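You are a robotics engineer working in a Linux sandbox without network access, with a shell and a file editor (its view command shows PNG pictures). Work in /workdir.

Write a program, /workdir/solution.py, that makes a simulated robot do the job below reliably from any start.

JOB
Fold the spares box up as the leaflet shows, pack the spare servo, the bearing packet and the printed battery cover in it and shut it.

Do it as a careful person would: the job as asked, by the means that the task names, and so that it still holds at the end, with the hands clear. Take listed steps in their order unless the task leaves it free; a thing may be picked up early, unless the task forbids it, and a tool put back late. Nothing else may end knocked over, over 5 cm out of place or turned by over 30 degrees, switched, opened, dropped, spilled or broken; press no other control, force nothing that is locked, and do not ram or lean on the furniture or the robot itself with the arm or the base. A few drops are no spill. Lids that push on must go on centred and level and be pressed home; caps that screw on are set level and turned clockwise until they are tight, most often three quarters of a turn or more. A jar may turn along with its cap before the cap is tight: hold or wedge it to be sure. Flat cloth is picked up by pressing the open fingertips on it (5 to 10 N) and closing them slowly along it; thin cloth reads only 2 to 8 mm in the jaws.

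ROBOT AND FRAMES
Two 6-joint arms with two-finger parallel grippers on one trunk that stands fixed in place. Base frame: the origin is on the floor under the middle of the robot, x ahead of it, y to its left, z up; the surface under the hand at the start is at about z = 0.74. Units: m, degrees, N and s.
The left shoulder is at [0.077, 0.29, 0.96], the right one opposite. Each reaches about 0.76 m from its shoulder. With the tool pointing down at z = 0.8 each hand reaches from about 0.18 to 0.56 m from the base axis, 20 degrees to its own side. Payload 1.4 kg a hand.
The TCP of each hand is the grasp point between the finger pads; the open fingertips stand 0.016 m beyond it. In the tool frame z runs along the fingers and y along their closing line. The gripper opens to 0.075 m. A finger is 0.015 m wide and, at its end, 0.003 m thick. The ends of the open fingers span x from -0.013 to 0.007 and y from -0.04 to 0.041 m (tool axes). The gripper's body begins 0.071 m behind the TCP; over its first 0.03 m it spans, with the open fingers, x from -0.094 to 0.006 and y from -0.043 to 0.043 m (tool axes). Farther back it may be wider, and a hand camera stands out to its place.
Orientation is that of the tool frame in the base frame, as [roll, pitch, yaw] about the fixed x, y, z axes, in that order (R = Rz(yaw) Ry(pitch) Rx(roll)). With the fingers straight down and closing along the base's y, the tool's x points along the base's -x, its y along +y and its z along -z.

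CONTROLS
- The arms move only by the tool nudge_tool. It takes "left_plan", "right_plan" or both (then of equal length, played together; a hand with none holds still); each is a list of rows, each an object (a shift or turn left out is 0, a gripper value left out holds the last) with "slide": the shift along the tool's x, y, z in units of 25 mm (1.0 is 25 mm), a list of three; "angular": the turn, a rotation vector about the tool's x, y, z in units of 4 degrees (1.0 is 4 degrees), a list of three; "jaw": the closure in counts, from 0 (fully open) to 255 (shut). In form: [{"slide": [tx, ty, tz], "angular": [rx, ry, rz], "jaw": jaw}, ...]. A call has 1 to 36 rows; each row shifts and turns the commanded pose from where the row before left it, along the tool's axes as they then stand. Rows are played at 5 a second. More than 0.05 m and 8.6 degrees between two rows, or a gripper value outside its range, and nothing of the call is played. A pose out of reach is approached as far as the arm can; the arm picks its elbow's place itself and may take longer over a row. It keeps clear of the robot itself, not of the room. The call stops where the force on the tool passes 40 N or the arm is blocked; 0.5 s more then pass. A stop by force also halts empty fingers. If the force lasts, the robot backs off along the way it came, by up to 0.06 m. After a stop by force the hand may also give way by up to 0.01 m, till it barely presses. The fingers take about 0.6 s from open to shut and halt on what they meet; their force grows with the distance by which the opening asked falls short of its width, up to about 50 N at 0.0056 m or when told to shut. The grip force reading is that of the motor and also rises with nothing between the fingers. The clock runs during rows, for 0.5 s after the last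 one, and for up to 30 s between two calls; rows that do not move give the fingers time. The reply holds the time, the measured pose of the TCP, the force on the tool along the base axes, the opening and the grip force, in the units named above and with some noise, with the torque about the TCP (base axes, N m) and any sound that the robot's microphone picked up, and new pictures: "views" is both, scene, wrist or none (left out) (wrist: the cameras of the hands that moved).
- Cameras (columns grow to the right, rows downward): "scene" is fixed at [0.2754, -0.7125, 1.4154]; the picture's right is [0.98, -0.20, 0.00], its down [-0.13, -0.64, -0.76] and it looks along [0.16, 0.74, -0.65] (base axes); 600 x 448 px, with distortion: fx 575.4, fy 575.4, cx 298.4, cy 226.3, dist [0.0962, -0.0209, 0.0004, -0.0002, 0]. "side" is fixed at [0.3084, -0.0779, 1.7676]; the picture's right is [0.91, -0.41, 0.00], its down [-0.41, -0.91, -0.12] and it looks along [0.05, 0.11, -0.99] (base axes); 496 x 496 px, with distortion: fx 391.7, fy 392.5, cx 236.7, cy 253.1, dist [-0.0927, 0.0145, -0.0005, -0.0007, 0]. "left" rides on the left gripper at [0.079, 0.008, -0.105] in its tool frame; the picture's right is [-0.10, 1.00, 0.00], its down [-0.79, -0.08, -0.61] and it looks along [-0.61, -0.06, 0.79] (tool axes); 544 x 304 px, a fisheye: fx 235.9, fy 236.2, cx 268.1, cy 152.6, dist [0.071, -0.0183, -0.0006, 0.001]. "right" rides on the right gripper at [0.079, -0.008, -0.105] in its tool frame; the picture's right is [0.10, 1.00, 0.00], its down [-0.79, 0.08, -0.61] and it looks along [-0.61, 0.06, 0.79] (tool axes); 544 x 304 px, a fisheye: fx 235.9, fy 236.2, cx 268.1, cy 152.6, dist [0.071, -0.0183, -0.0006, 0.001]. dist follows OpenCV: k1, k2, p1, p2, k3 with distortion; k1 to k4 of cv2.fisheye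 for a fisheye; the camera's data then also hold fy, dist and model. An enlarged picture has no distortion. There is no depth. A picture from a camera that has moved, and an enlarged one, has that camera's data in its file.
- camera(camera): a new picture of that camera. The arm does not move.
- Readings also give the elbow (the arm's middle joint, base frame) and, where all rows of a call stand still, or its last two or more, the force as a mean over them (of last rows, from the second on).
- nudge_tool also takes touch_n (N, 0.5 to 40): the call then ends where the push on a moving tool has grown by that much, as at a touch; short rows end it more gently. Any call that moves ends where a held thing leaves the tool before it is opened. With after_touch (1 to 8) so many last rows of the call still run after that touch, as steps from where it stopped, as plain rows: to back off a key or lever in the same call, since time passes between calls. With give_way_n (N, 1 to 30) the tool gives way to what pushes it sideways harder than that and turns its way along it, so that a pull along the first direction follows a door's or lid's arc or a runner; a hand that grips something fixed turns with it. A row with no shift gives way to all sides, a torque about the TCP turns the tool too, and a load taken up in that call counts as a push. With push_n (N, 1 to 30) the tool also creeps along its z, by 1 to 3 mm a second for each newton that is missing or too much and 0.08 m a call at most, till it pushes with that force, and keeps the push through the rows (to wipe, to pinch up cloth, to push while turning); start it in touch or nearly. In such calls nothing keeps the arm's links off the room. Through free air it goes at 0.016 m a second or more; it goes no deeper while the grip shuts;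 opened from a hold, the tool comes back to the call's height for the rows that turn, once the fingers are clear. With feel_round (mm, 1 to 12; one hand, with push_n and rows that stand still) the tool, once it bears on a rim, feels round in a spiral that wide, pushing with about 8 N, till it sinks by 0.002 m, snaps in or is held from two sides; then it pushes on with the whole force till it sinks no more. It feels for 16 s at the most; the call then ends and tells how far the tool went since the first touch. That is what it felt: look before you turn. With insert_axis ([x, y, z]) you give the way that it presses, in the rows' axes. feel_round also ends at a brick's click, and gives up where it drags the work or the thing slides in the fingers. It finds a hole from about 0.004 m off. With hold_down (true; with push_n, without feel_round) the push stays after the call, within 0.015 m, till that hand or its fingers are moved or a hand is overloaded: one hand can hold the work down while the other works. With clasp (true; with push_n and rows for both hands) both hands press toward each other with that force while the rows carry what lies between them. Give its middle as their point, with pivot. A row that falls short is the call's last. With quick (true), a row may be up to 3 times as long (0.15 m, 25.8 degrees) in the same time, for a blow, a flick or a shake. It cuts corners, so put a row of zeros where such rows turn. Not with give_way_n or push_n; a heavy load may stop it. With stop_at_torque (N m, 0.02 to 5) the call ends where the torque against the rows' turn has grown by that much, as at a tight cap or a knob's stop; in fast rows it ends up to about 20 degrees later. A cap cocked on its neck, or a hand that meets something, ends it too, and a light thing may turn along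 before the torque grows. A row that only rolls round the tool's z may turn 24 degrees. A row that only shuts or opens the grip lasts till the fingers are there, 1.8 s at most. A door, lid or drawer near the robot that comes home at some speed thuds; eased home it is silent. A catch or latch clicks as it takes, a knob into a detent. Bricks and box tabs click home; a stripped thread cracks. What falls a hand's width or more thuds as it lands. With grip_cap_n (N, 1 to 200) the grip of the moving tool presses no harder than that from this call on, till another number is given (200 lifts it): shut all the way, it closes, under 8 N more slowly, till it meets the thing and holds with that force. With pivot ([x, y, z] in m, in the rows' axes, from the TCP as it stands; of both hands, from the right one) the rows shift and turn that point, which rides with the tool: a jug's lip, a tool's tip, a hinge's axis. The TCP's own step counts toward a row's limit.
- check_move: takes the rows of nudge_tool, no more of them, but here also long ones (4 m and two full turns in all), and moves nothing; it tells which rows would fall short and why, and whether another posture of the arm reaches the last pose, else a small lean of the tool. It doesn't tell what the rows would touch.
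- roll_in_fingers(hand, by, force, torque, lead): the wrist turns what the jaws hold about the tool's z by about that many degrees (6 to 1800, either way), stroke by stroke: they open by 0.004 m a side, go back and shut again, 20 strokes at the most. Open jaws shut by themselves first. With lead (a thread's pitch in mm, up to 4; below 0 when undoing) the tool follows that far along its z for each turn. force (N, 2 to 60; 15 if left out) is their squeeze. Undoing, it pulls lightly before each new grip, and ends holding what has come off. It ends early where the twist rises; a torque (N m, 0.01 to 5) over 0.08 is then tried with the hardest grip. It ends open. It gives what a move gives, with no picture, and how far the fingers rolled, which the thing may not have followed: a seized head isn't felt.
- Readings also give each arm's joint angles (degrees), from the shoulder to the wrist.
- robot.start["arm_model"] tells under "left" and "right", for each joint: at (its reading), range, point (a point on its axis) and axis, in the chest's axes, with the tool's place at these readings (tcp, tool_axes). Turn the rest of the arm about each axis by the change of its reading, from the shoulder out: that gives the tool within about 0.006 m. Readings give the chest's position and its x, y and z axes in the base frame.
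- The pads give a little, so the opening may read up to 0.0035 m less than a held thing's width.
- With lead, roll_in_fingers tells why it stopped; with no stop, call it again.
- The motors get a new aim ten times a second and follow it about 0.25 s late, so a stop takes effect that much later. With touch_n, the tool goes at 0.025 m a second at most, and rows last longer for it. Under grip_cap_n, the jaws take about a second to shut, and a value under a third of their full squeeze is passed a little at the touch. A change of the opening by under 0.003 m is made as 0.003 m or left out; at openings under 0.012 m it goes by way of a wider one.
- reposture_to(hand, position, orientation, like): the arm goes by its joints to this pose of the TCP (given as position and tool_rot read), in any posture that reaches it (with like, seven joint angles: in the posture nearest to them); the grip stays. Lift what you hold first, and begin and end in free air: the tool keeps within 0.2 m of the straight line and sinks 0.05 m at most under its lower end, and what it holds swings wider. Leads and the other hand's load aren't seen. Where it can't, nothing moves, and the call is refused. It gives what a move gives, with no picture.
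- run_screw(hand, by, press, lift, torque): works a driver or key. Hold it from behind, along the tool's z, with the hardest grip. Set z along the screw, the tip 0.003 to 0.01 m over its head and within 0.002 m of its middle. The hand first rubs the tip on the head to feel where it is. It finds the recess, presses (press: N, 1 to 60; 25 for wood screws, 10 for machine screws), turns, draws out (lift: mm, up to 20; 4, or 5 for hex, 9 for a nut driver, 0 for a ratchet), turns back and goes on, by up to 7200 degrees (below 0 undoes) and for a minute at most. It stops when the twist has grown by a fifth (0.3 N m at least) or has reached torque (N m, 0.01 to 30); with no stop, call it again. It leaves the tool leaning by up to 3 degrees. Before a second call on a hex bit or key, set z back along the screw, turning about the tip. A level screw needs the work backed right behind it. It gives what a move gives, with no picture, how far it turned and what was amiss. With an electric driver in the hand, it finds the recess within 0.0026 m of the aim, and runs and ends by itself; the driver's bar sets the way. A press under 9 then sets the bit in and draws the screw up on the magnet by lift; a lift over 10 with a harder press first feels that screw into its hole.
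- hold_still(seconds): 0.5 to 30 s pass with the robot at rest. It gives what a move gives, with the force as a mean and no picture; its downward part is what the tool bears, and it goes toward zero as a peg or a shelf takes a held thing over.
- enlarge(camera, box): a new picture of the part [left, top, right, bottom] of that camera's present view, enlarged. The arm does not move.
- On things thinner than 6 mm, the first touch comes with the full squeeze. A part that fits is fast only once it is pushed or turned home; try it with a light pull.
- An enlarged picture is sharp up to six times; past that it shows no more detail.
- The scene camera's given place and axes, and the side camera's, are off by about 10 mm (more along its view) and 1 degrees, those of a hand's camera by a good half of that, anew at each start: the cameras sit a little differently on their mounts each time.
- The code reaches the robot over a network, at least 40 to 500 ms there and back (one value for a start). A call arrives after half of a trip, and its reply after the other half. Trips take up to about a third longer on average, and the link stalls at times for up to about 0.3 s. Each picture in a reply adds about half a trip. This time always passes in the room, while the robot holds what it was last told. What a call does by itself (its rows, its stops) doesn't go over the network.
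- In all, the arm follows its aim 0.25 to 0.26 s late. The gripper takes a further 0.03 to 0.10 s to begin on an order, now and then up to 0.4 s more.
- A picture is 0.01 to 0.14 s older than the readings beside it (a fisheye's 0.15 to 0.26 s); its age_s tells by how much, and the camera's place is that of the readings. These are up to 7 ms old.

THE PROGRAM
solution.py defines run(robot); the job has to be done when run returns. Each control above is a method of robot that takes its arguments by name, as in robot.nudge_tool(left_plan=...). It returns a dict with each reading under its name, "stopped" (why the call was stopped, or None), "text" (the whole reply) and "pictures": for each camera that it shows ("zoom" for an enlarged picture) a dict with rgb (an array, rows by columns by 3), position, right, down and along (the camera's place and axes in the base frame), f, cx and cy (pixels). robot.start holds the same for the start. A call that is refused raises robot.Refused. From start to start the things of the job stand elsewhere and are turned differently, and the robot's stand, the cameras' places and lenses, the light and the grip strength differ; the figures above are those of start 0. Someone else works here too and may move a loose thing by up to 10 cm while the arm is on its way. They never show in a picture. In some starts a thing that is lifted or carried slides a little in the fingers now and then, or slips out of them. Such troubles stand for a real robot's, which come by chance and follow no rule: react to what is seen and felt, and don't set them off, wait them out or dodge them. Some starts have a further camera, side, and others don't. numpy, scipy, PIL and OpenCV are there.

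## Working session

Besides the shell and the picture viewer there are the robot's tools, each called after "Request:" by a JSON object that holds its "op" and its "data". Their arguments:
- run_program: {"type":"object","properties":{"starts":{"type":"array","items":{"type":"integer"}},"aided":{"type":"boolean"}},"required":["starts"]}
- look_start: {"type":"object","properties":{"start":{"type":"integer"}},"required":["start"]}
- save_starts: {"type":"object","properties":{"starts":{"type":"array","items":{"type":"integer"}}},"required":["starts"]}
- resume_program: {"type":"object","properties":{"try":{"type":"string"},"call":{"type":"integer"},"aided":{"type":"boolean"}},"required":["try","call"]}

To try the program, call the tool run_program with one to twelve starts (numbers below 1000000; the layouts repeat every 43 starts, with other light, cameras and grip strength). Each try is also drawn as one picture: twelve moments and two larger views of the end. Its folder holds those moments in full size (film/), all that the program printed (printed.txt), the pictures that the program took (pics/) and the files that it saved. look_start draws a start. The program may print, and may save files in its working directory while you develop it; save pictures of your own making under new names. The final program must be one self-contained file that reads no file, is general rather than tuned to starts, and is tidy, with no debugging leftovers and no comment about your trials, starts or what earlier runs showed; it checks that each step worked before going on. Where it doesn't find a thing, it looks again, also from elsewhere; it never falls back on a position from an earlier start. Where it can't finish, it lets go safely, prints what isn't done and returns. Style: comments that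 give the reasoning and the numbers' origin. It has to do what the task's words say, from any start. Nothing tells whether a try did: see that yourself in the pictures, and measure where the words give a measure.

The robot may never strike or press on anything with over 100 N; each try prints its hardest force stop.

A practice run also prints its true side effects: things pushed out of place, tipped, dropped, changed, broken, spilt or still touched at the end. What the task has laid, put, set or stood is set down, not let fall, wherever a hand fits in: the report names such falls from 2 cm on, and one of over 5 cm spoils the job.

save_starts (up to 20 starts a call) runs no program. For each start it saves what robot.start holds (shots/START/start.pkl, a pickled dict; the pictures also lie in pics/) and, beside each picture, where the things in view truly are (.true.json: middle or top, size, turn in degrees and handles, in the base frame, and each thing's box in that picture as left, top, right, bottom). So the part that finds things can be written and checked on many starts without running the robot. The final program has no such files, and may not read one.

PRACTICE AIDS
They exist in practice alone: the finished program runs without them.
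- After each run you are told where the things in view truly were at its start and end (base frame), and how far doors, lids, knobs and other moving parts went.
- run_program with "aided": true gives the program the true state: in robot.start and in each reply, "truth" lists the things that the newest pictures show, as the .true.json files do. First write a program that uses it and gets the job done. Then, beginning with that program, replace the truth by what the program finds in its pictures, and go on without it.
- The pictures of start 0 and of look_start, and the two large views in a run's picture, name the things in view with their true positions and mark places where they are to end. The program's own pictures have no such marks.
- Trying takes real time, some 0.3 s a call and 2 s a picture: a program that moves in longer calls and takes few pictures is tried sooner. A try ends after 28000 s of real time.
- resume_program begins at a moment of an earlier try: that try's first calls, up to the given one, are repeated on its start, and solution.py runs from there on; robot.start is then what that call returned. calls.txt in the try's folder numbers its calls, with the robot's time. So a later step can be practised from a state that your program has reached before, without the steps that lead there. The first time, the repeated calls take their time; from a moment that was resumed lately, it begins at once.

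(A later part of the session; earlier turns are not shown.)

```bash
cd /workdir; cat src/d_job.py src/z_dev.py dev/x17.py; cat mk.sh lg
```

```text
# --------------------------------------------------------------------- items

class Packer(Worker):
    """Finds, shifts and packs the items."""

    def arm_for(self, M):
        return self.left if M[1, 3] > self.line else self.right

    def room_for(self, item):
        """The cells in which nothing stands but this item."""
        others = [outline for other in self.items if other is not item for outline in other.outlines(other.pose)]
        return self.unblocked & ~BENCH.grow(BENCH.draw(others), 4)

    def grip_on(self, M, turn):
        """The pose of the nearer hand on an item that lies at M, its wrist least rolled."""
        facing = self.arm_for(M).facing(M[:3, 3])
        yaw = (yaw_of(M) + turn - facing + 90) % 180 - 90 + facing
        return pose(Rz(yaw) @ DOWN, (*M[:2, 3], TABLE + 5))

    def finger_places(self, item, M, turn):
        """What the fingers, 16 mm wider than the item, take up at the height of its top."""
        return [laid(self.grip_on(M, turn), oblong(28, 7, -7, s * (item.widths[turn] / 2 + 11))) for s in (1, -1)]

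    def pointing(self, arm, points, back=0):
        """Poses, as upright as the arm allows, whose fingers point at the points from `back` mm."""
        for tilt in (0, 15, -15, 28, -28, 38, 48):
            R = Rz(arm.facing(points[0])) @ Ry(-tilt) @ DOWN
            poses = [pose(R, point - R[:, 2] * back) for point in points]
            if all(self.reaches(arm, M) for M in poses):
                return poses
        raise Stopped('out of reach')

    def find(self, item):
        """Looks at an item from close by, and all over the table where it is not seen there."""
        for ahead in (0, 50, None):
            arm = self.arm_for(item.pose)
            self.park(self.other(arm))
            pictures = self.view_from({arm: self.pointing(arm, [item.pose[:3, 3]], 125)[0]})
            near = np.linalg.norm(BENCH.points - item.pose[:2, 3], axis=2) < 150
            if locate(item, self.mark_card(pictures), near, 0.5):
                self.told(item)
                return arm
            if ahead is not None:
                locate(item, self.mark_card(self.survey(ahead)), BENCH.grow(self.table, 30))
        raise Failed(f'the {item.name} was not found')

    def spot(self, arm, item, yaws, regions, spare):
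        """A near pose to which an item can be brought in a straight line and from which it can be
        taken up again, or None. Each of the regions is worth a detour of 60 mm over the next."""
        taken = BENCH.grow(~self.room_for(item), spare)
        grips = BENCH.draw([place for other in self.items if other is not item
                            for place in self.finger_places(other, other.pose, other.turn)])
        here = item.outlines(item.pose)[0]
        blocked = ~BENCH.grow(self.unblocked | BENCH.draw([here]), 12)
        # Nearer than 240 mm a turned hand meets the robot's stand; 450 mm is an upright hand's reach.
        handy = (BENCH.points[..., 0] > 240) & (np.linalg.norm(BENCH.points - arm.points[0, :2], axis=2) < 450)
        choices = []
        for rank, region in enumerate(regions):
            barred = BENCH.grow(taken | grips | ~region | ~self.table, 4)
            for place in BENCH.points[::2, ::2][(handy & ~BENCH.grow(barred, 15))[::2, ::2]]:
                choices.append((np.linalg.norm(place - item.pose[:2, 3]) + 60 * rank, place, barred))
        for (_, place, barred), yaw in product(sorted(choices, key=lambda choice: choice[0]), yaws):
            M = on_table(*place, yaw)
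            if self.arm_for(M) is arm and not BENCH.meets(barred, item.outlines(M)) \
                    and not BENCH.meets(taken, self.finger_places(item, M, item.turn)) \
                    and not BENCH.meets(blocked, [np.r_[here, item.outlines(M)[0]]]):
                return M
        return None

    def draw(self, arm, item):
        """Slides an item that can't be gripped where it lies, under a fingertip, to where it can."""
        away = ~BENCH.draw([laid(item.pose, oblong(4, 4))])
        bare = ~BENCH.draw([laid(self.box @ M, PANELS[name][3]) for name, M in fold(self.angles).items()])
        goal = self.spot(arm, item, [yaw_of(item.pose)], [away & bare, away], 6)
        if goal is None:
            raise Failed(f'the {item.name} could not be reached')
        self.note(f'draw {item.name} {item.pose[:2, 3]} -> {goal[:2, 3]}')
        ends = [apply(M, (0, 0, item.size[2])) for M in (item.pose, goal)]
        self.slide({arm: self.pointing(arm, np.linspace(*ends, 5))}, 7)
        item.pose = goal

    def take(self, item, turns):
        """Grips an item in one of the given ways. Returns the arm and the way, or None twice if
        the item turns out to lie in the box."""
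        for _ in range(5):
            arm = self.find(item)
            if self.is_packed(item):
                return None, None
            ways = [turn for turn in turns
                    if not BENCH.meets(~self.room_for(item), self.finger_places(item, item.pose, turn))
                    and self.reaches(arm, self.grip_on(item.pose, turn))]
            if ways and arm is self.arm_for(item.pose):
                break
            if not ways:
                self.draw(arm, item)
        else:
            raise Failed(f'the {item.name} could not be reached')
        grip = self.grip_on(item.pose, ways[0])
        self.travel({arm: [Way(raised(grip, z), item.widths[ways[0]] + 16) for z in (70, 30)]}, rest=1, grip_cap_n=200)
        self.move({arm: [grip]}, step=5, rest=1)
        self.move({arm: [Way(width=0)]}, rest=5, grip_cap_n=15)
        self.note('grip', arm)
        if arm.width < 15:
            raise Stopped('the grip has missed')
        return arm, ways[0]

    def bring(self, arm, goal, height):
        """Carries what a hand holds to the goal, over things `height` mm high, and sets it down."""
        over = [pose(M[:3, :3], (*M[:2, 3], TABLE + height + 15)) for M in (arm.aim, goal)]
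        # Half way the hand faces straight out, so that the wrist never turns the long way round.
        between = (over[0][:3, 3] + over[1][:3, 3]) / 2
        if np.linalg.norm(gap(*over)[3:]) > 100 or arm.solve(over[1], arm.aim_q)[0][5] * arm.aim_q[5] < -2500:
            over.insert(1, pose(Rz(arm.facing(between)) @ DOWN, between))
        over[-1] = goal @ pose(p=(0, 0, -(over[-1][2, 3] - goal[2, 3])))
        try:
            self.move({arm: over[:1]}, step=12)
            self.move({arm: over[1:]}, rest=1)
            self.move({arm: [goal @ pose(p=(0, 0, -12))]}, step=8)
            self.move({arm: [goal]}, step=3, rest=1)
        except Stopped:
            if arm.width > 15:           # still held: it is set down where the hand is
                with suppress(Stopped):
                    self.move({arm: [pose(arm.aim[:3, :3], (*arm.aim[:2, 3], goal[2, 3]))]}, step=3, touch_n=8)
            raise
        self.note('set down', arm)
        self.move({arm: [Way(width=arm.width + 7)]}, rest=3)
        self.move({arm: [goal @ pose(p=(0, 0, -90))]}, step=12)

    def shift(self, item, *regions):
        """Moves an item to the nearest place in the first of the regions that has one."""
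        arm, turn = self.take(item, item.widths)
        if arm:
            goal = self.spot(arm, item, (0, 90), regions, 0)
            goal = item.pose if goal is None else goal
            self.note(f'shift {item.name} {item.pose[:2, 3]} -> {goal[:2, 3]}')
            self.bring(arm, self.grip_on(goal, turn), 19)
            item.pose = goal
            self.find(item)

    def is_packed(self, item):
        u, v, _ = apply(inv(self.box), item.pose[:3, 3])
        return self.angles['inner'] > 70 and abs(u) < 50 and abs(v) < 75

    def pack(self, item):
        """Lays an item into the box. Beside a wall the hand leans 10 degrees, to clear it."""
        arm, _ = self.take(item, [item.turn])
        if arm:
            lean = 10 * np.sign(item.slot)
            goal = self.box @ tips(3, item.slot, 6 + 0.4 * abs(lean), Rx(lean) @ Rz(-item.turn * arm.side) @ DOWN)
            self.bring(arm, goal, 64)
            item.pose = self.box @ pose(p=(3, item.slot, 0))
            self.find(item)


# ----------------------------------------------------------------------- job

class Job(Folder, Packer):

    def attempt(self, what, done, action, check=None, tries=3):
        """Repeats an action, and the look that checks it, till it is done."""
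        for _ in range(tries):
            if done():
                return
            try:
                action()
            except Stopped:
                self.back_off()
            if check:
                check()
        if not done():
            raise Failed(what)

    def choose_line(self):
        """Maps the table and chooses the y along which the box is folded: the hands need 160 mm
        on each side of it, and the items 70 mm more."""
        pictures, missing = [], self.items
        around = np.linalg.norm(BENCH.points - self.box[:2, 3], axis=2) < 360
        for ahead in (0, 50, -30):
            pictures += self.mark_card(self.survey(ahead))
            missing = [item for item in self.items if not locate(item, pictures, around, 0.62)]
            if not missing:
                break
        else:
            raise Failed(f'the {missing[0].name} was not found')
        self.table = free_table(pictures, self.box, self.items)
        x, y = np.moveaxis(BENCH.points, 2, 0)
        taken = y[~self.table & (x > 330) & (x < 560)]
        self.line = min(range(-80, 21, 5), key=lambda line: np.sum(np.abs(taken - line + 4) < 226) + abs(line))
        beside = np.abs(y[0] - self.line) < 220
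        edge = np.percentile(x[:, 0][self.table[:, beside].argmax(0)], 70)
        self.unblocked = self.table | (x < edge + 12)
        # The card's own sweep, the fingers at the sides and wings, and the hand under the flap.
        self.needed = BENCH.draw([oblong(*size, x, self.line + v) for *size, x, v in (
            (540, 292, 380, 0), (60, 320, 347, 0), (50, 300, 485, 0), (150, 205, 555, -102))])

    def clear(self, area, *regions):
        """Moves the items that are in an area into one of the regions; True if there were any."""

        def out(item):
            outlines = item.outlines(item.pose)
            return self.is_packed(item) or not BENCH.meets(area, outlines) \
                or any(not BENCH.meets(~region, outlines) for region in regions)

        in_the_way = [item for item in self.items if not out(item)]
        for item in in_the_way:
            self.attempt(f'the {item.name} is in the way', lambda: out(item), lambda: self.shift(item, *regions), tries=4)
        if in_the_way:
            self.park()
            self.look()
        return bool(in_the_way)

    def place_box(self, x):
        """Brings the box onto the line, square to the robot, with no item in the way."""
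        goal = on_table(x, self.line, 0)

        def placed():
            off = gap(self.box, goal)
            return np.linalg.norm(off[:2]) < 12 and abs(off[5]) < 4

        def slide():
            if max(self.angles['left side'], self.angles['right side']) > 60:
                return self.carry(goal)
            # Items in the blank's path are moved aside or, for want of room, ride on its middle.
            path = BENCH.grow(BENCH.draw([outline for M in route(self.box, goal) for outline in blank_outlines(M)]), 5)
            deck = BENCH.draw([laid(self.box, oblong(250, 170, 105))])
            self.clear(path, ~path & ~self.needed, ~path, deck)
            riders = {item: inv(self.box) @ item.pose for item in self.items if BENCH.meets(deck, item.outlines(item.pose))}
            self.drag(route(self.box, goal))
            for item, M in riders.items():
                item.pose = self.box @ M

        self.attempt('the box could not be put straight', placed, slide, self.look, 4)
        self.clear(self.needed, ~self.needed)

    def crease(self, x, action, least, expected, u=0):
        """Folds with the box at x till the creases stand at {name: least degrees}. The action
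        is expected to leave {name: degrees}; all of those are then measured."""

        def act():
            self.place_box(x)
            action()
            self.angles.update(expected)

        self.attempt(f'the {" and ".join(least)} did not stay folded',
                     lambda: all(self.angles[name] >= angle for name, angle in least.items()),
                     act, lambda: self.look(*expected, u=u))

    def fold_box(self):
        left, right = self.arms
        for arm in (right, left):
            side, front, back = (f'{arm.name} {part}' for part in ('side', 'front ear', 'back ear'))
            self.crease(335, lambda: self.fold_side(arm), {side: 74}, {side: 84, front: -30, back: -30})
        self.save('sides')
        for arm, end, action in ((left, 'back', self.fold_back_ear), (right, 'back', self.fold_back_ear),
                                 (right, 'front', self.fold_front_ear), (left, 'front', self.fold_front_ear)):
            ear = f'{arm.name} {end} ear'
            self.crease(335 if end == 'back' else 368, lambda: action(arm), {ear: 78}, {ear: 89, arm.name + ' side': 80})
        self.save('ears')
        self.crease(368, self.crease_front, {'front': 22}, {'front': 35, 'left side': 84, 'right side': 84}, -40)
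        self.save('tipped')
        self.crease(368, lambda: self.roll_front(right), {'front': 80, 'inner': 75},
                    {'front': 90, 'top': 90, 'inner': 90, 'left side': 90, 'right side': 90}, -20)
        self.save('front')
        # Flap and wings are creased while the lid still lies on the table, which backs it.
        self.crease(295, lambda: self.crease_flap(right), {'flap': 30}, {'flap': 45}, 170)
        self.save('flap')
        for arm in (right, left):
            wing = arm.name + ' wing'
            self.crease(295, lambda: self.fold_wing(arm), {wing: 84}, {wing: 93}, 150)
        self.save('wings')
        # The box is now narrow and may come nearer to the middle, where both hands reach into it.
        self.line -= np.clip(self.line, -40, 40)
        self.needed = BENCH.draw([oblong(400, 210, 400, self.line)])
        self.crease(364, self.crease_back, {'back': 22}, {'back': 30}, 60)
        self.save('open')

    def pack_box(self):
        for item in self.items:
            self.attempt(f'the {item.name} is not in the box', lambda: self.is_packed(item),
                         lambda: self.pack(item), tries=4)
        self.park()
        self.look('back', u=20)
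        self.save('packed')

    def shut_box(self):

        def shut():
            self.swing_lid(self.right)
            self.tuck_flap(self.left)

        self.crease(364, shut, {'back': 80, 'lid': 80}, {'back': 88, 'lid': 91, 'flap': 85})
        self.save('shut')

# ---- dev harness
import builtins, pickle, time, traceback
np.set_printoptions(precision=1, suppress=True, linewidth=200)
_log=open('log.txt','a')
def print(*a,**k): builtins.print(*a,**k,file=_log); _log.flush()
SHORT={'left side':'Ls','right side':'Rs','left front ear':'Lfe','right front ear':'Rfe','left back ear':'Lbe','right back ear':'Rbe','front wall':'fr','wall top':'top','inner wall':'in','back wall':'bk','lid':'lid','left lid wing':'Lw','right lid wing':'Rw','lid flap':'fl'}
NAME={'front wall':'front','wall top':'top','inner wall':'inner','back wall':'back','left lid wing':'left wing','right lid wing':'right wing','lid flap':'flap'}
_row=Arm.row
def _checked(self,target,wrench):
    q,miss=self.solve(target,self.aim_q); w=self.__dict__.setdefault('worst',[0,180])
    w[0]=max(w[0],miss); w[1]=min(w[1],q[2]); return _row(self,target,wrench)
Arm.row=_checked
SHOTS=[]; JOB=[]
_pinit=Picture.__init__
def _rec(self,data,arm=None):
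    _pinit(self,data,arm)
    if arm and JOB:
        j=JOB[0]; SHOTS.append(dict(data=data,arm=arm.name,q=arm.q,reading=arm.reading,width=arm.width,call=j.calls,tag=j.__dict__.get('tag'),truth=dict(j.truth),fresh=set(j.fresh),box=j.box,angles=dict(j.angles),X=j.X))
Picture.__init__=_rec
class Dev(Job):
    calls=0; X=np.eye(4); quiet=()
    def call(self,control,**k):
        r=super().call(control,**k); self.calls+=1; self.absorb(r)
        for a in self.arms:
            w=a.__dict__.pop('worst',None)
            if w and (w[0]>1.5 or w[1]<36): print(f'   REACH {self.calls} {a.name} miss {w[0]:.0f} elbow {w[1]:.0f} q{a.q.round()}')
        ex=[l for l in r.get('text','').split('\n') if not l.startswith(('t:','left_','right_','chest','left joints','right joints','stops so far','stopped'))]
        if (ex and control not in('enlarge','camera','check_move')) or r.get('stopped'): print('   NOTE',self.calls,r.get('stopped'),ex)
        return r
    def absorb(self,r):
        if 'truth' in r:
            self.fresh=set()
            for t in r['truth'] or []: self.truth[t['name']]=t; self.fresh.add(t['name'])
    def true_box(self):
        t=self.truth['spares box']; yaw=t['yaw']+90
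        s=self.truth.get('spares box right side') or self.truth.get('spares box left side')
        for n,sg in (('right',-1),('left',1)):
            if f'spares box {n} side' in self.fresh:
                a=vec(self.truth[f'spares box {n} side']['axis'])*sg; y2=np.degrees(np.arctan2(a[1],a[0])); yaw=(yaw+y2)/2 if abs(yaw-y2)<2 else yaw; break
        return self.X@on_table(t['centre'][0]*1e3,t['centre'][1]*1e3,yaw)
    def true_angles(self):
        return {NAME.get(n[11:],n[11:]):t['now'] for n,t in self.truth.items() if n.startswith('spares box ') and 'now' in t}
    def cheat(self): self.box=self.true_box(); self.angles={**self.angles,**self.true_angles()}
    def measure(self,pictures,names):
        self.note('LOOK '+','.join(names)); self.cheat()
    def told(self,item):
        n={'battery cover':'printed battery cover','servo':'spare servo'}.get(item.name,item.name); t=self.truth.get(n)
        if t:
            T=self.X@on_table(*vec(t['centre'][:2])*1e3,t['yaw']+(90 if n[0]=='p' else 0)); d=gap(T,item.pose)
            print(f"{self.calls:3d} found {item.name} {item.pose[:2,3].round()} {yaw_of(item.pose):.0f} score {item.score:.2f} err {d[:2].round()} {(d[5]+90)%180-90:.0f} z{t['centre'][2]*1e3-740:.0f} t{t['tilt']}")
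    def tell(self,tag,arm):
        t=self.true_angles()
        if 'flap' not in t: return
        M=fold(t)['flap']; P,Q=(apply(inv(self.true_box())@arm.now,(0,s*arm.width/2,0)) for s in (-1,1)); p=apply(inv(M),P)
        self.note(f"{tag} r{p[0]-232.5:.0f} off{-p[2]:.0f} end{apply(M,(279,0,0))[[0,2]].round()} P{P[[0,2]].round()} Q{Q[[0,2]].round()}")
    def back_off(self): print('   BACK OFF',traceback.format_exc().strip().split('\n')[-1],[l.split(', in ')[-1] for l in traceback.format_exc().split('\n') if ', in ' in l]); super().back_off()
    def note(self,tag,*arms):
        s=f'{self.calls:3d} {tag:10s}'
        self.tag=tag
        if 'spares box' in self.truth and self.box is not None:
            B=self.true_box(); t=self.truth['spares box']
            s+=' '+' '.join(f"{SHORT[n[11:]]}{'' if n in self.fresh else '?'}={t['now']:.0f}" for n,t in sorted(self.truth.items()) if n[11:] in SHORT and n.startswith('spares') and abs(t['now'])>0.5 and not (self.quiet and SHORT[n[11:]] in self.quiet and abs(t['now']-90)<3))
            s+=f" | dbox{gap(self.box,B)[[0,1,5]]} z{t['centre'][2]*1e3-741:.0f} t{t['tilt']}"
        else: B=self.box
        for a in arms:
            M=inv(B)@a.now
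            s+=f" | {a.name[0].upper()}{M[:3,3]} lag{gap(a.now,a.aim).round(0)} w{a.width:.0f} g{a.grip:.0f} F{a.force.round(0)}"
        print(s)
    def snap(self,where=(0,0,30),half=110,cam='scene'):
        c=Picture(self.cams[cam]); u,v=c.pixels(apply(inv(c.pose),apply(self.box,where))); H,W=c.rgb.shape[:2]; hv=half*H/W
        u=np.clip(u,half,W-half); v=np.clip(v,hv,H-hv)
        self.call('enlarge',camera=cam,box=[int(u-half),int(v-hv),int(u+half),int(v+hv)])
    def save(self,tag):
        d={k:v for k,v in self.__dict__.items() if k not in('robot','left','right','arms','reply')}
        d['items']=[i.__dict__ for i in self.items]
        pickle.dump((d,self.left.__dict__,self.right.__dict__),open(f'ck_{tag}.pkl','wb'))
        print(f'== checkpoint {tag} call {self.calls} t={self.reply.get("t")}')
def begin(robot,ck=None):
    if ck is None:
        j=Dev(robot); j.truth={}; j.fresh=set(); j.absorb(robot.start); j.cams=dict(robot.start['pictures']); JOB.append(j); return j
    d,l,r=pickle.load(open(ck,'rb')); j=Dev.__new__(Dev); j.__dict__.update(d); j.items=list_items(); [i.__dict__.update(e) for i,e in zip(j.items,d['items'])]; j.robot=robot; j.reply=robot.start
    j.left,j.right=Arm.__new__(Arm),Arm.__new__(Arm); j.left.__dict__.update(l); j.right.__dict__.update(r); j.arms=(j.left,j.right)
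    j.absorb(robot.start); JOB.append(j)
    for c in ('left','right','side','scene'):
        if c in j.cams: j.call('camera',camera=c)
    j.calls=d['calls']+len(j.cams); j.note('resumed')
    return j
def run(robot):
    try: experiment(robot)
    except Failed as e: print('FAILED',e)
    except Exception: print(traceback.format_exc())
    if SHOTS: pickle.dump((SHOTS,[a.__dict__ for a in JOB[0].arms]),open('dump.pkl','wb'))
def experiment(robot):
    j=begin(robot); j.learn_arms(); j.X=j.box@inv(j.true_box()); j.choose_line(); print('line',j.line)
    for it in j.items: j.told(it)
    j.save('cal'); j.place_box(335); j.save('placed')
    j.fold_box(); j.pack_box(); j.shut_box(); j.call('hold_still',seconds=10); j.look(); print('DONE')
#!/bin/sh
cat src/a_base.py src/b_vision.py src/b2_table.py src/c_steps.py src/d_job.py src/z_dev.py dev/$1.py > solution.py && python3 -m py_compile solution.py
#!/bin/sh
d=$(ls -d runs/* | tail -1); n=${d%%_*}; for x in ${n}_*; do echo "# $x"; sed -e "s/ [LR]w?\?=9[45]//g" -e "s/ z0 t0//" -e "s/  */ /g" -e "s/\.\([] ]\)/\1/g" -e "s/-0\([] ]\)/0\1/g" $x/log.txt | cut -c1-${1:-260}; done
```

Request:
{"op": "run_program", "data": {"starts": [0,7,9], "aided": true}}

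```text
start 0: the program ran to its end; ended at 598 s after 216 calls; force stops 0; side effects: none; picture: runs/064_start0/film.png
truly, at the start (base frame, m): spares box middle [0.364, -0.033, 0.741], turned -106.0 degrees; spare servo middle [0.254, 0.191, 0.75], turned -93.0 degrees; spares box inside top [0.365, -0.034, 0.742], turned -106.0 degrees; bearing packet middle [0.397, 0.179, 0.749], turned -88.0 degrees; printed battery cover middle [0.354, -0.241, 0.749], turned -85.0 degrees; spares box left front ear middle [0.31, 0.1, 0.741], turned to -0.0 degrees (shut 90.0, open 0.0); spares box left side middle [0.395, 0.075, 0.741], turned to -0.0 degrees (shut 90.0, open 0.0); spares box right side middle [0.332, -0.142, 0.741], turned to -0.0 degrees (shut 90.0, open 0.0); spares box right front ear middle [0.247, -0.117, 0.741], turned to -0.0 degrees (shut 90.0, open 0.0); spares box front wall middle [0.278, -0.009, 0.741], turned to -0.0 degrees (shut 90.0, open 0.0); spares box wall top middle [0.25, 0.0, 0.741], turned to -0.0 degrees (shut 90.0, open 0.0); spares box inner wall middle [0.222, 0.008, 0.741], turned to -0.0 degrees (shut 90.0, open 0.0); spares box right back ear middle [0.417, -0.166, 0.741], turned to 0.0 degrees (shut 90.0, open 0.0); spares box left back ear middle [0.48, 0.05, 0.741], turned to 0.0 degrees (shut 90.0, open 0.0); spares box back wall middle [0.449, -0.058, 0.741], turned to -0.0 degrees (shut 90.0, open 0.0); orange plug middle [0.295, -0.312, 0.746], turned -90.0 degrees
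truly, at the end (base frame, m): spares box middle [0.381, 0.001, 0.741], turned -89.0 degrees; spare servo middle [0.254, 0.191, 0.75], turned -93.0 degrees; spares box inside top [0.382, 0.001, 0.742], turned -89.0 degrees; bearing packet middle [0.397, 0.179, 0.749], turned -88.0 degrees; printed battery cover middle [0.354, -0.241, 0.749], turned -85.0 degrees; orange plug middle [0.295, -0.312, 0.746], turned -90.0 degrees; red plug middle [0.385, -0.312, 0.746], turned -90.0 degrees; white tray middle [0.415, 0.355, 0.758], turned -90.0 degrees; yellow plug middle [0.25, -0.432, 0.746], turned -90.0 degrees; blue plug middle [0.34, -0.432, 0.746], turned -90.0 degrees; spares box left side middle [0.38, 0.088, 0.768], turned to 87.4 degrees (shut 90.0, open 0.0); spares box left front ear middle [0.319, 0.058, 0.769], turned to 87.3 degrees (shut 90.0, open 0.0); spares box right side middle [0.382, -0.087, 0.768], turned to 86.3 degrees (shut 90.0, open 0.0); spares box right front ear middle [0.32, -0.059, 0.77], turned to 86.0 degrees (shut 90.0, open 0.0); spares box left back ear middle [0.442, 0.06, 0.769], turned to 85.9 degrees (shut 90.0, open 0.0); spares box inner wall middle [0.249, -0.001, 0.79], turned to 0.4 degrees (shut 90.0, open 0.0)
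truly, parts that move: spares box left front ear turns from 90 (shut) to 0 (open) degrees: -0 at the start, -72.5 to 162.6 on the way, 87.3 at the end; spares box left side turns from 90 (shut) to 0 (open) degrees: -0 at the start, -0 to 163.1 on the way, 87.4 at the end; spares box right side turns from 90 (shut) to 0 (open) degrees: -0 at the start, -0 to 162.9 on the way, 86.3 at the end; spares box right front ear turns from 90 (shut) to 0 (open) degrees: -0 at the start, -72.2 to 163.4 on the way, 86 at the end; spares box front wall turns from 90 (shut) to 0 (open) degrees: -0 at the start, -0.1 to 74.8 on the way, 34.7 at the end; spares box wall top turns from 90 (shut) to 0 (open) degrees: -0 at the start, -0 to 1.3 on the way, 1.1 at the end; spares box inner wall turns from 90 (shut) to 0 (open) degrees: -0 at the start, -0 to 0.4 on the way, 0.4 at the end; spares box right back ear turns from 90 (shut) to 0 (open) degrees: 0 at the start, -75.4 to 172.1 on the way, 93.2 at the end

start 7: the program ran to its end; ended at 718 s after 306 calls; force stops 0; side effects: none; picture: runs/064_start7/film.png
truly, at the start (base frame, m): spares box middle [0.383, 0.081, 0.741], turned -87.0 degrees; spare servo middle [0.199, 0.134, 0.751], turned 96.0 degrees; spares box inside top [0.384, 0.081, 0.742], turned -87.0 degrees; bearing packet middle [0.326, 0.212, 0.751], turned 7.0 degrees; printed battery cover middle [0.272, -0.228, 0.749], turned -99.0 degrees; spares box right front ear middle [0.299, -0.035, 0.741], turned to -0.0 degrees (shut 90.0, open 0.0); spares box right side middle [0.388, -0.032, 0.741], turned to -0.0 degrees (shut 90.0, open 0.0); spares box left front ear middle [0.289, 0.19, 0.741], turned to 0.0 degrees (shut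 90.0, open 0.0); spares box wall top middle [0.264, 0.076, 0.741], turned to -0.0 degrees (shut 90.0, open 0.0); spares box front wall middle [0.294, 0.077, 0.741], turned to 0.0 degrees (shut 90.0, open 0.0); spares box inner wall middle [0.235, 0.075, 0.741], turned to -0.0 degrees (shut 90.0, open 0.0); spares box left side middle [0.378, 0.194, 0.741], turned to -0.0 degrees (shut 90.0, open 0.0); white tray middle [0.365, 0.355, 0.758], turned -90.0 degrees; spares box left back ear middle [0.466, 0.198, 0.741], turned to 0.0 degrees (shut 90.0, open 0.0); spares box right back ear middle [0.476, -0.027, 0.741], turned to -0.0 degrees (shut 90.0, open 0.0); spares box back wall middle [0.472, 0.085, 0.741], turned to -0.0 degrees (shut 90.0, open 0.0)
truly, at the end (base frame, m): spares box middle [0.365, 0.001, 0.741], turned -93.0 degrees; spare servo middle [0.281, 0.182, 0.75], turned -179.0 degrees; spares box inside top [0.366, 0.001, 0.742], turned -93.0 degrees; bearing packet middle [0.407, 0.185, 0.749], turned 1.0 degrees; printed battery cover middle [0.272, -0.228, 0.749], turned -99.0 degrees; red plug middle [0.335, -0.312, 0.746], turned -90.0 degrees; orange plug middle [0.245, -0.312, 0.746], turned -90.0 degrees; white tray middle [0.365, 0.355, 0.758], turned -90.0 degrees; blue plug middle [0.29, -0.432, 0.746], turned -90.0 degrees; spares box right side middle [0.361, -0.086, 0.768], turned to 86.1 degrees (shut 90.0, open 0.0); yellow plug middle [0.2, -0.432, 0.746], turned -90.0 degrees; spares box left side middle [0.369, 0.089, 0.768], turned to 86.4 degrees (shut 90.0, open 0.0); spares box left front ear middle [0.307, 0.063, 0.77], turned to 87.3 degrees (shut 90.0, open 0.0); spares box right front ear middle [0.301, -0.054, 0.77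], turned to 85.8 degrees (shut 90.0, open 0.0); spares box right back ear middle [0.421, -0.06, 0.77], turned to 92.4 degrees (shut 90.0, open 0.0); spares box inner wall middle [0.233, 0.008, 0.79], turned to 0.9 degrees (shut 90.0, open 0.0)
truly, parts that move: spares box right front ear turns from 90 (shut) to 0 (open) degrees: -0 at the start, -71.9 to 162.9 on the way, 85.8 at the end; spares box right side turns from 90 (shut) to 0 (open) degrees: -0 at the start, -0 to 162.9 on the way, 86.1 at the end; spares box left front ear turns from 90 (shut) to 0 (open) degrees: 0 at the start, -71.9 to 163.5 on the way, 87.3 at the end; spares box wall top turns from 90 (shut) to 0 (open) degrees: -0 at the start, -0.3 to 1.3 on the way, 1.2 at the end; spares box front wall turns from 90 (shut) to 0 (open) degrees: 0 at the start, -0.1 to 74.7 on the way, 34.5 at the end; spares box inner wall turns from 90 (shut) to 0 (open) degrees: -0 at the start, -0.1 to 1 on the way, 0.9 at the end; spares box left side turns from 90 (shut) to 0 (open) degrees: -0 at the start, -0 to 162.9 on the way, 86.4 at the end; spares box left back ear turns from 90 (shut) to 0 (open) degrees: 0 at the start, -74.3 to 172.1 on the way, 89.5 at the end

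start 9: the program ran to its end; ended at 407 s after 182 calls; force stops 1, the hardest at 45 N; side effects: none; picture: runs/064_start9/film.png
truly, at the start (base frame, m): spares box middle [0.466, 0.041, 0.741], turned -115.0 degrees; spare servo middle [0.406, 0.229, 0.751], turned -3.0 degrees; spares box inside top [0.467, 0.041, 0.742], turned -115.0 degrees; bearing packet middle [0.695, 0.123, 0.749], turned -173.0 degrees; printed battery cover middle [0.487, -0.18, 0.749], turned 62.0 degrees; spares box right front ear middle [0.338, -0.023, 0.741], turned to -0.0 degrees (shut 90.0, open 0.0); spares box right side middle [0.418, -0.061, 0.741], turned to -0.0 degrees (shut 90.0, open 0.0); spares box left front ear middle [0.433, 0.181, 0.741], turned to -0.0 degrees (shut 90.0, open 0.0); spares box inner wall middle [0.332, 0.104, 0.741], turned to -0.0 degrees (shut 90.0, open 0.0); spares box front wall middle [0.385, 0.079, 0.741], turned to -0.0 degrees (shut 90.0, open 0.0); spares box wall top middle [0.359, 0.091, 0.741], turned to -0.0 degrees (shut 90.0, open 0.0); spares box right back ear middle [0.499, -0.098, 0.741], turned to 0.0 degrees (shut 90.0, open 0.0); orange plug middle [0.395, -0.262, 0.746], turned -90.0 degrees; spares box left side middle [0.514, 0.144, 0.741], turned to -0.0 degrees (shut 90.0, open 0.0); spares box back wall middle [0.547, 0.004, 0.741], turned to -0.0 degrees (shut 90.0, open 0.0); red plug middle [0.485, -0.262, 0.746], turned -90.0 degrees
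truly, at the end (base frame, m): spares box middle [0.335, 0.006, 0.741], turned -91.0 degrees; spare servo middle [0.408, 0.239, 0.75], turned -1.0 degrees; spares box inside top [0.336, 0.006, 0.742], turned -91.0 degrees; bearing packet middle [0.695, 0.123, 0.749], turned -173.0 degrees; printed battery cover middle [0.442, -0.186, 0.749], turned -180.0 degrees; orange plug middle [0.395, -0.262, 0.746], turned -90.0 degrees; yellow plug middle [0.35, -0.382, 0.746], turned -90.0 degrees; spares box left front ear middle [0.249, 0.121, 0.742], turned to 0.2 degrees (shut 90.0, open 0.0); spares box left side middle [0.338, 0.119, 0.742], turned to 1.1 degrees (shut 90.0, open 0.0); spares box right side middle [0.332, -0.107, 0.741], turned to 0.0 degrees (shut 90.0, open 0.0); spares box right front ear middle [0.243, -0.105, 0.741], turned to 0.1 degrees (shut 90.0, open 0.0); blue plug middle [0.44, -0.382, 0.746], turned -90.0 degrees; red plug middle [0.485, -0.262, 0.746], turned -90.0 degrees; spares box right back ear middle [0.421, -0.109, 0.741], turned to 0.2 degrees (shut 90.0, open 0.0); spares box left back ear middle [0.426, 0.116, 0.742], turned to 0.2 degrees (shut 90.0, open 0.0); white tray middle [0.515, 0.405, 0.758], turned -90.0 degrees
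truly, parts that move: spares box right front ear turns from 90 (shut) to 0 (open) degrees: -0 at the start, -0 to 0.1 on the way, 0.1 at the end; spares box right side turns from 90 (shut) to 0 (open) degrees: -0 at the start, -0 to 0.1 on the way, 0 at the end; spares box left front ear turns from 90 (shut) to 0 (open) degrees: -0 at the start, -0 to 0.3 on the way, 0.2 at the end; spares box inner wall turns from 90 (shut) to 0 (open) degrees: -0 at the start, -0 to -0 on the way, -0 at the end; spares box front wall turns from 90 (shut) to 0 (open) degrees: -0 at the start, -0.2 to -0 on the way, -0.2 at the end; spares box wall top turns from 90 (shut) to 0 (open) degrees: -0 at the start, -0 to -0 on the way, -0 at the end; spares box right back ear turns from 90 (shut) to 0 (open) degrees: 0 at the start, 0 to 0.2 on the way, 0.2 at the end; spares box left side turns from 90 (shut) to 0 (open) degrees: -0 at the start, -0 to 1.1 on the way, 1.1 at the end
```

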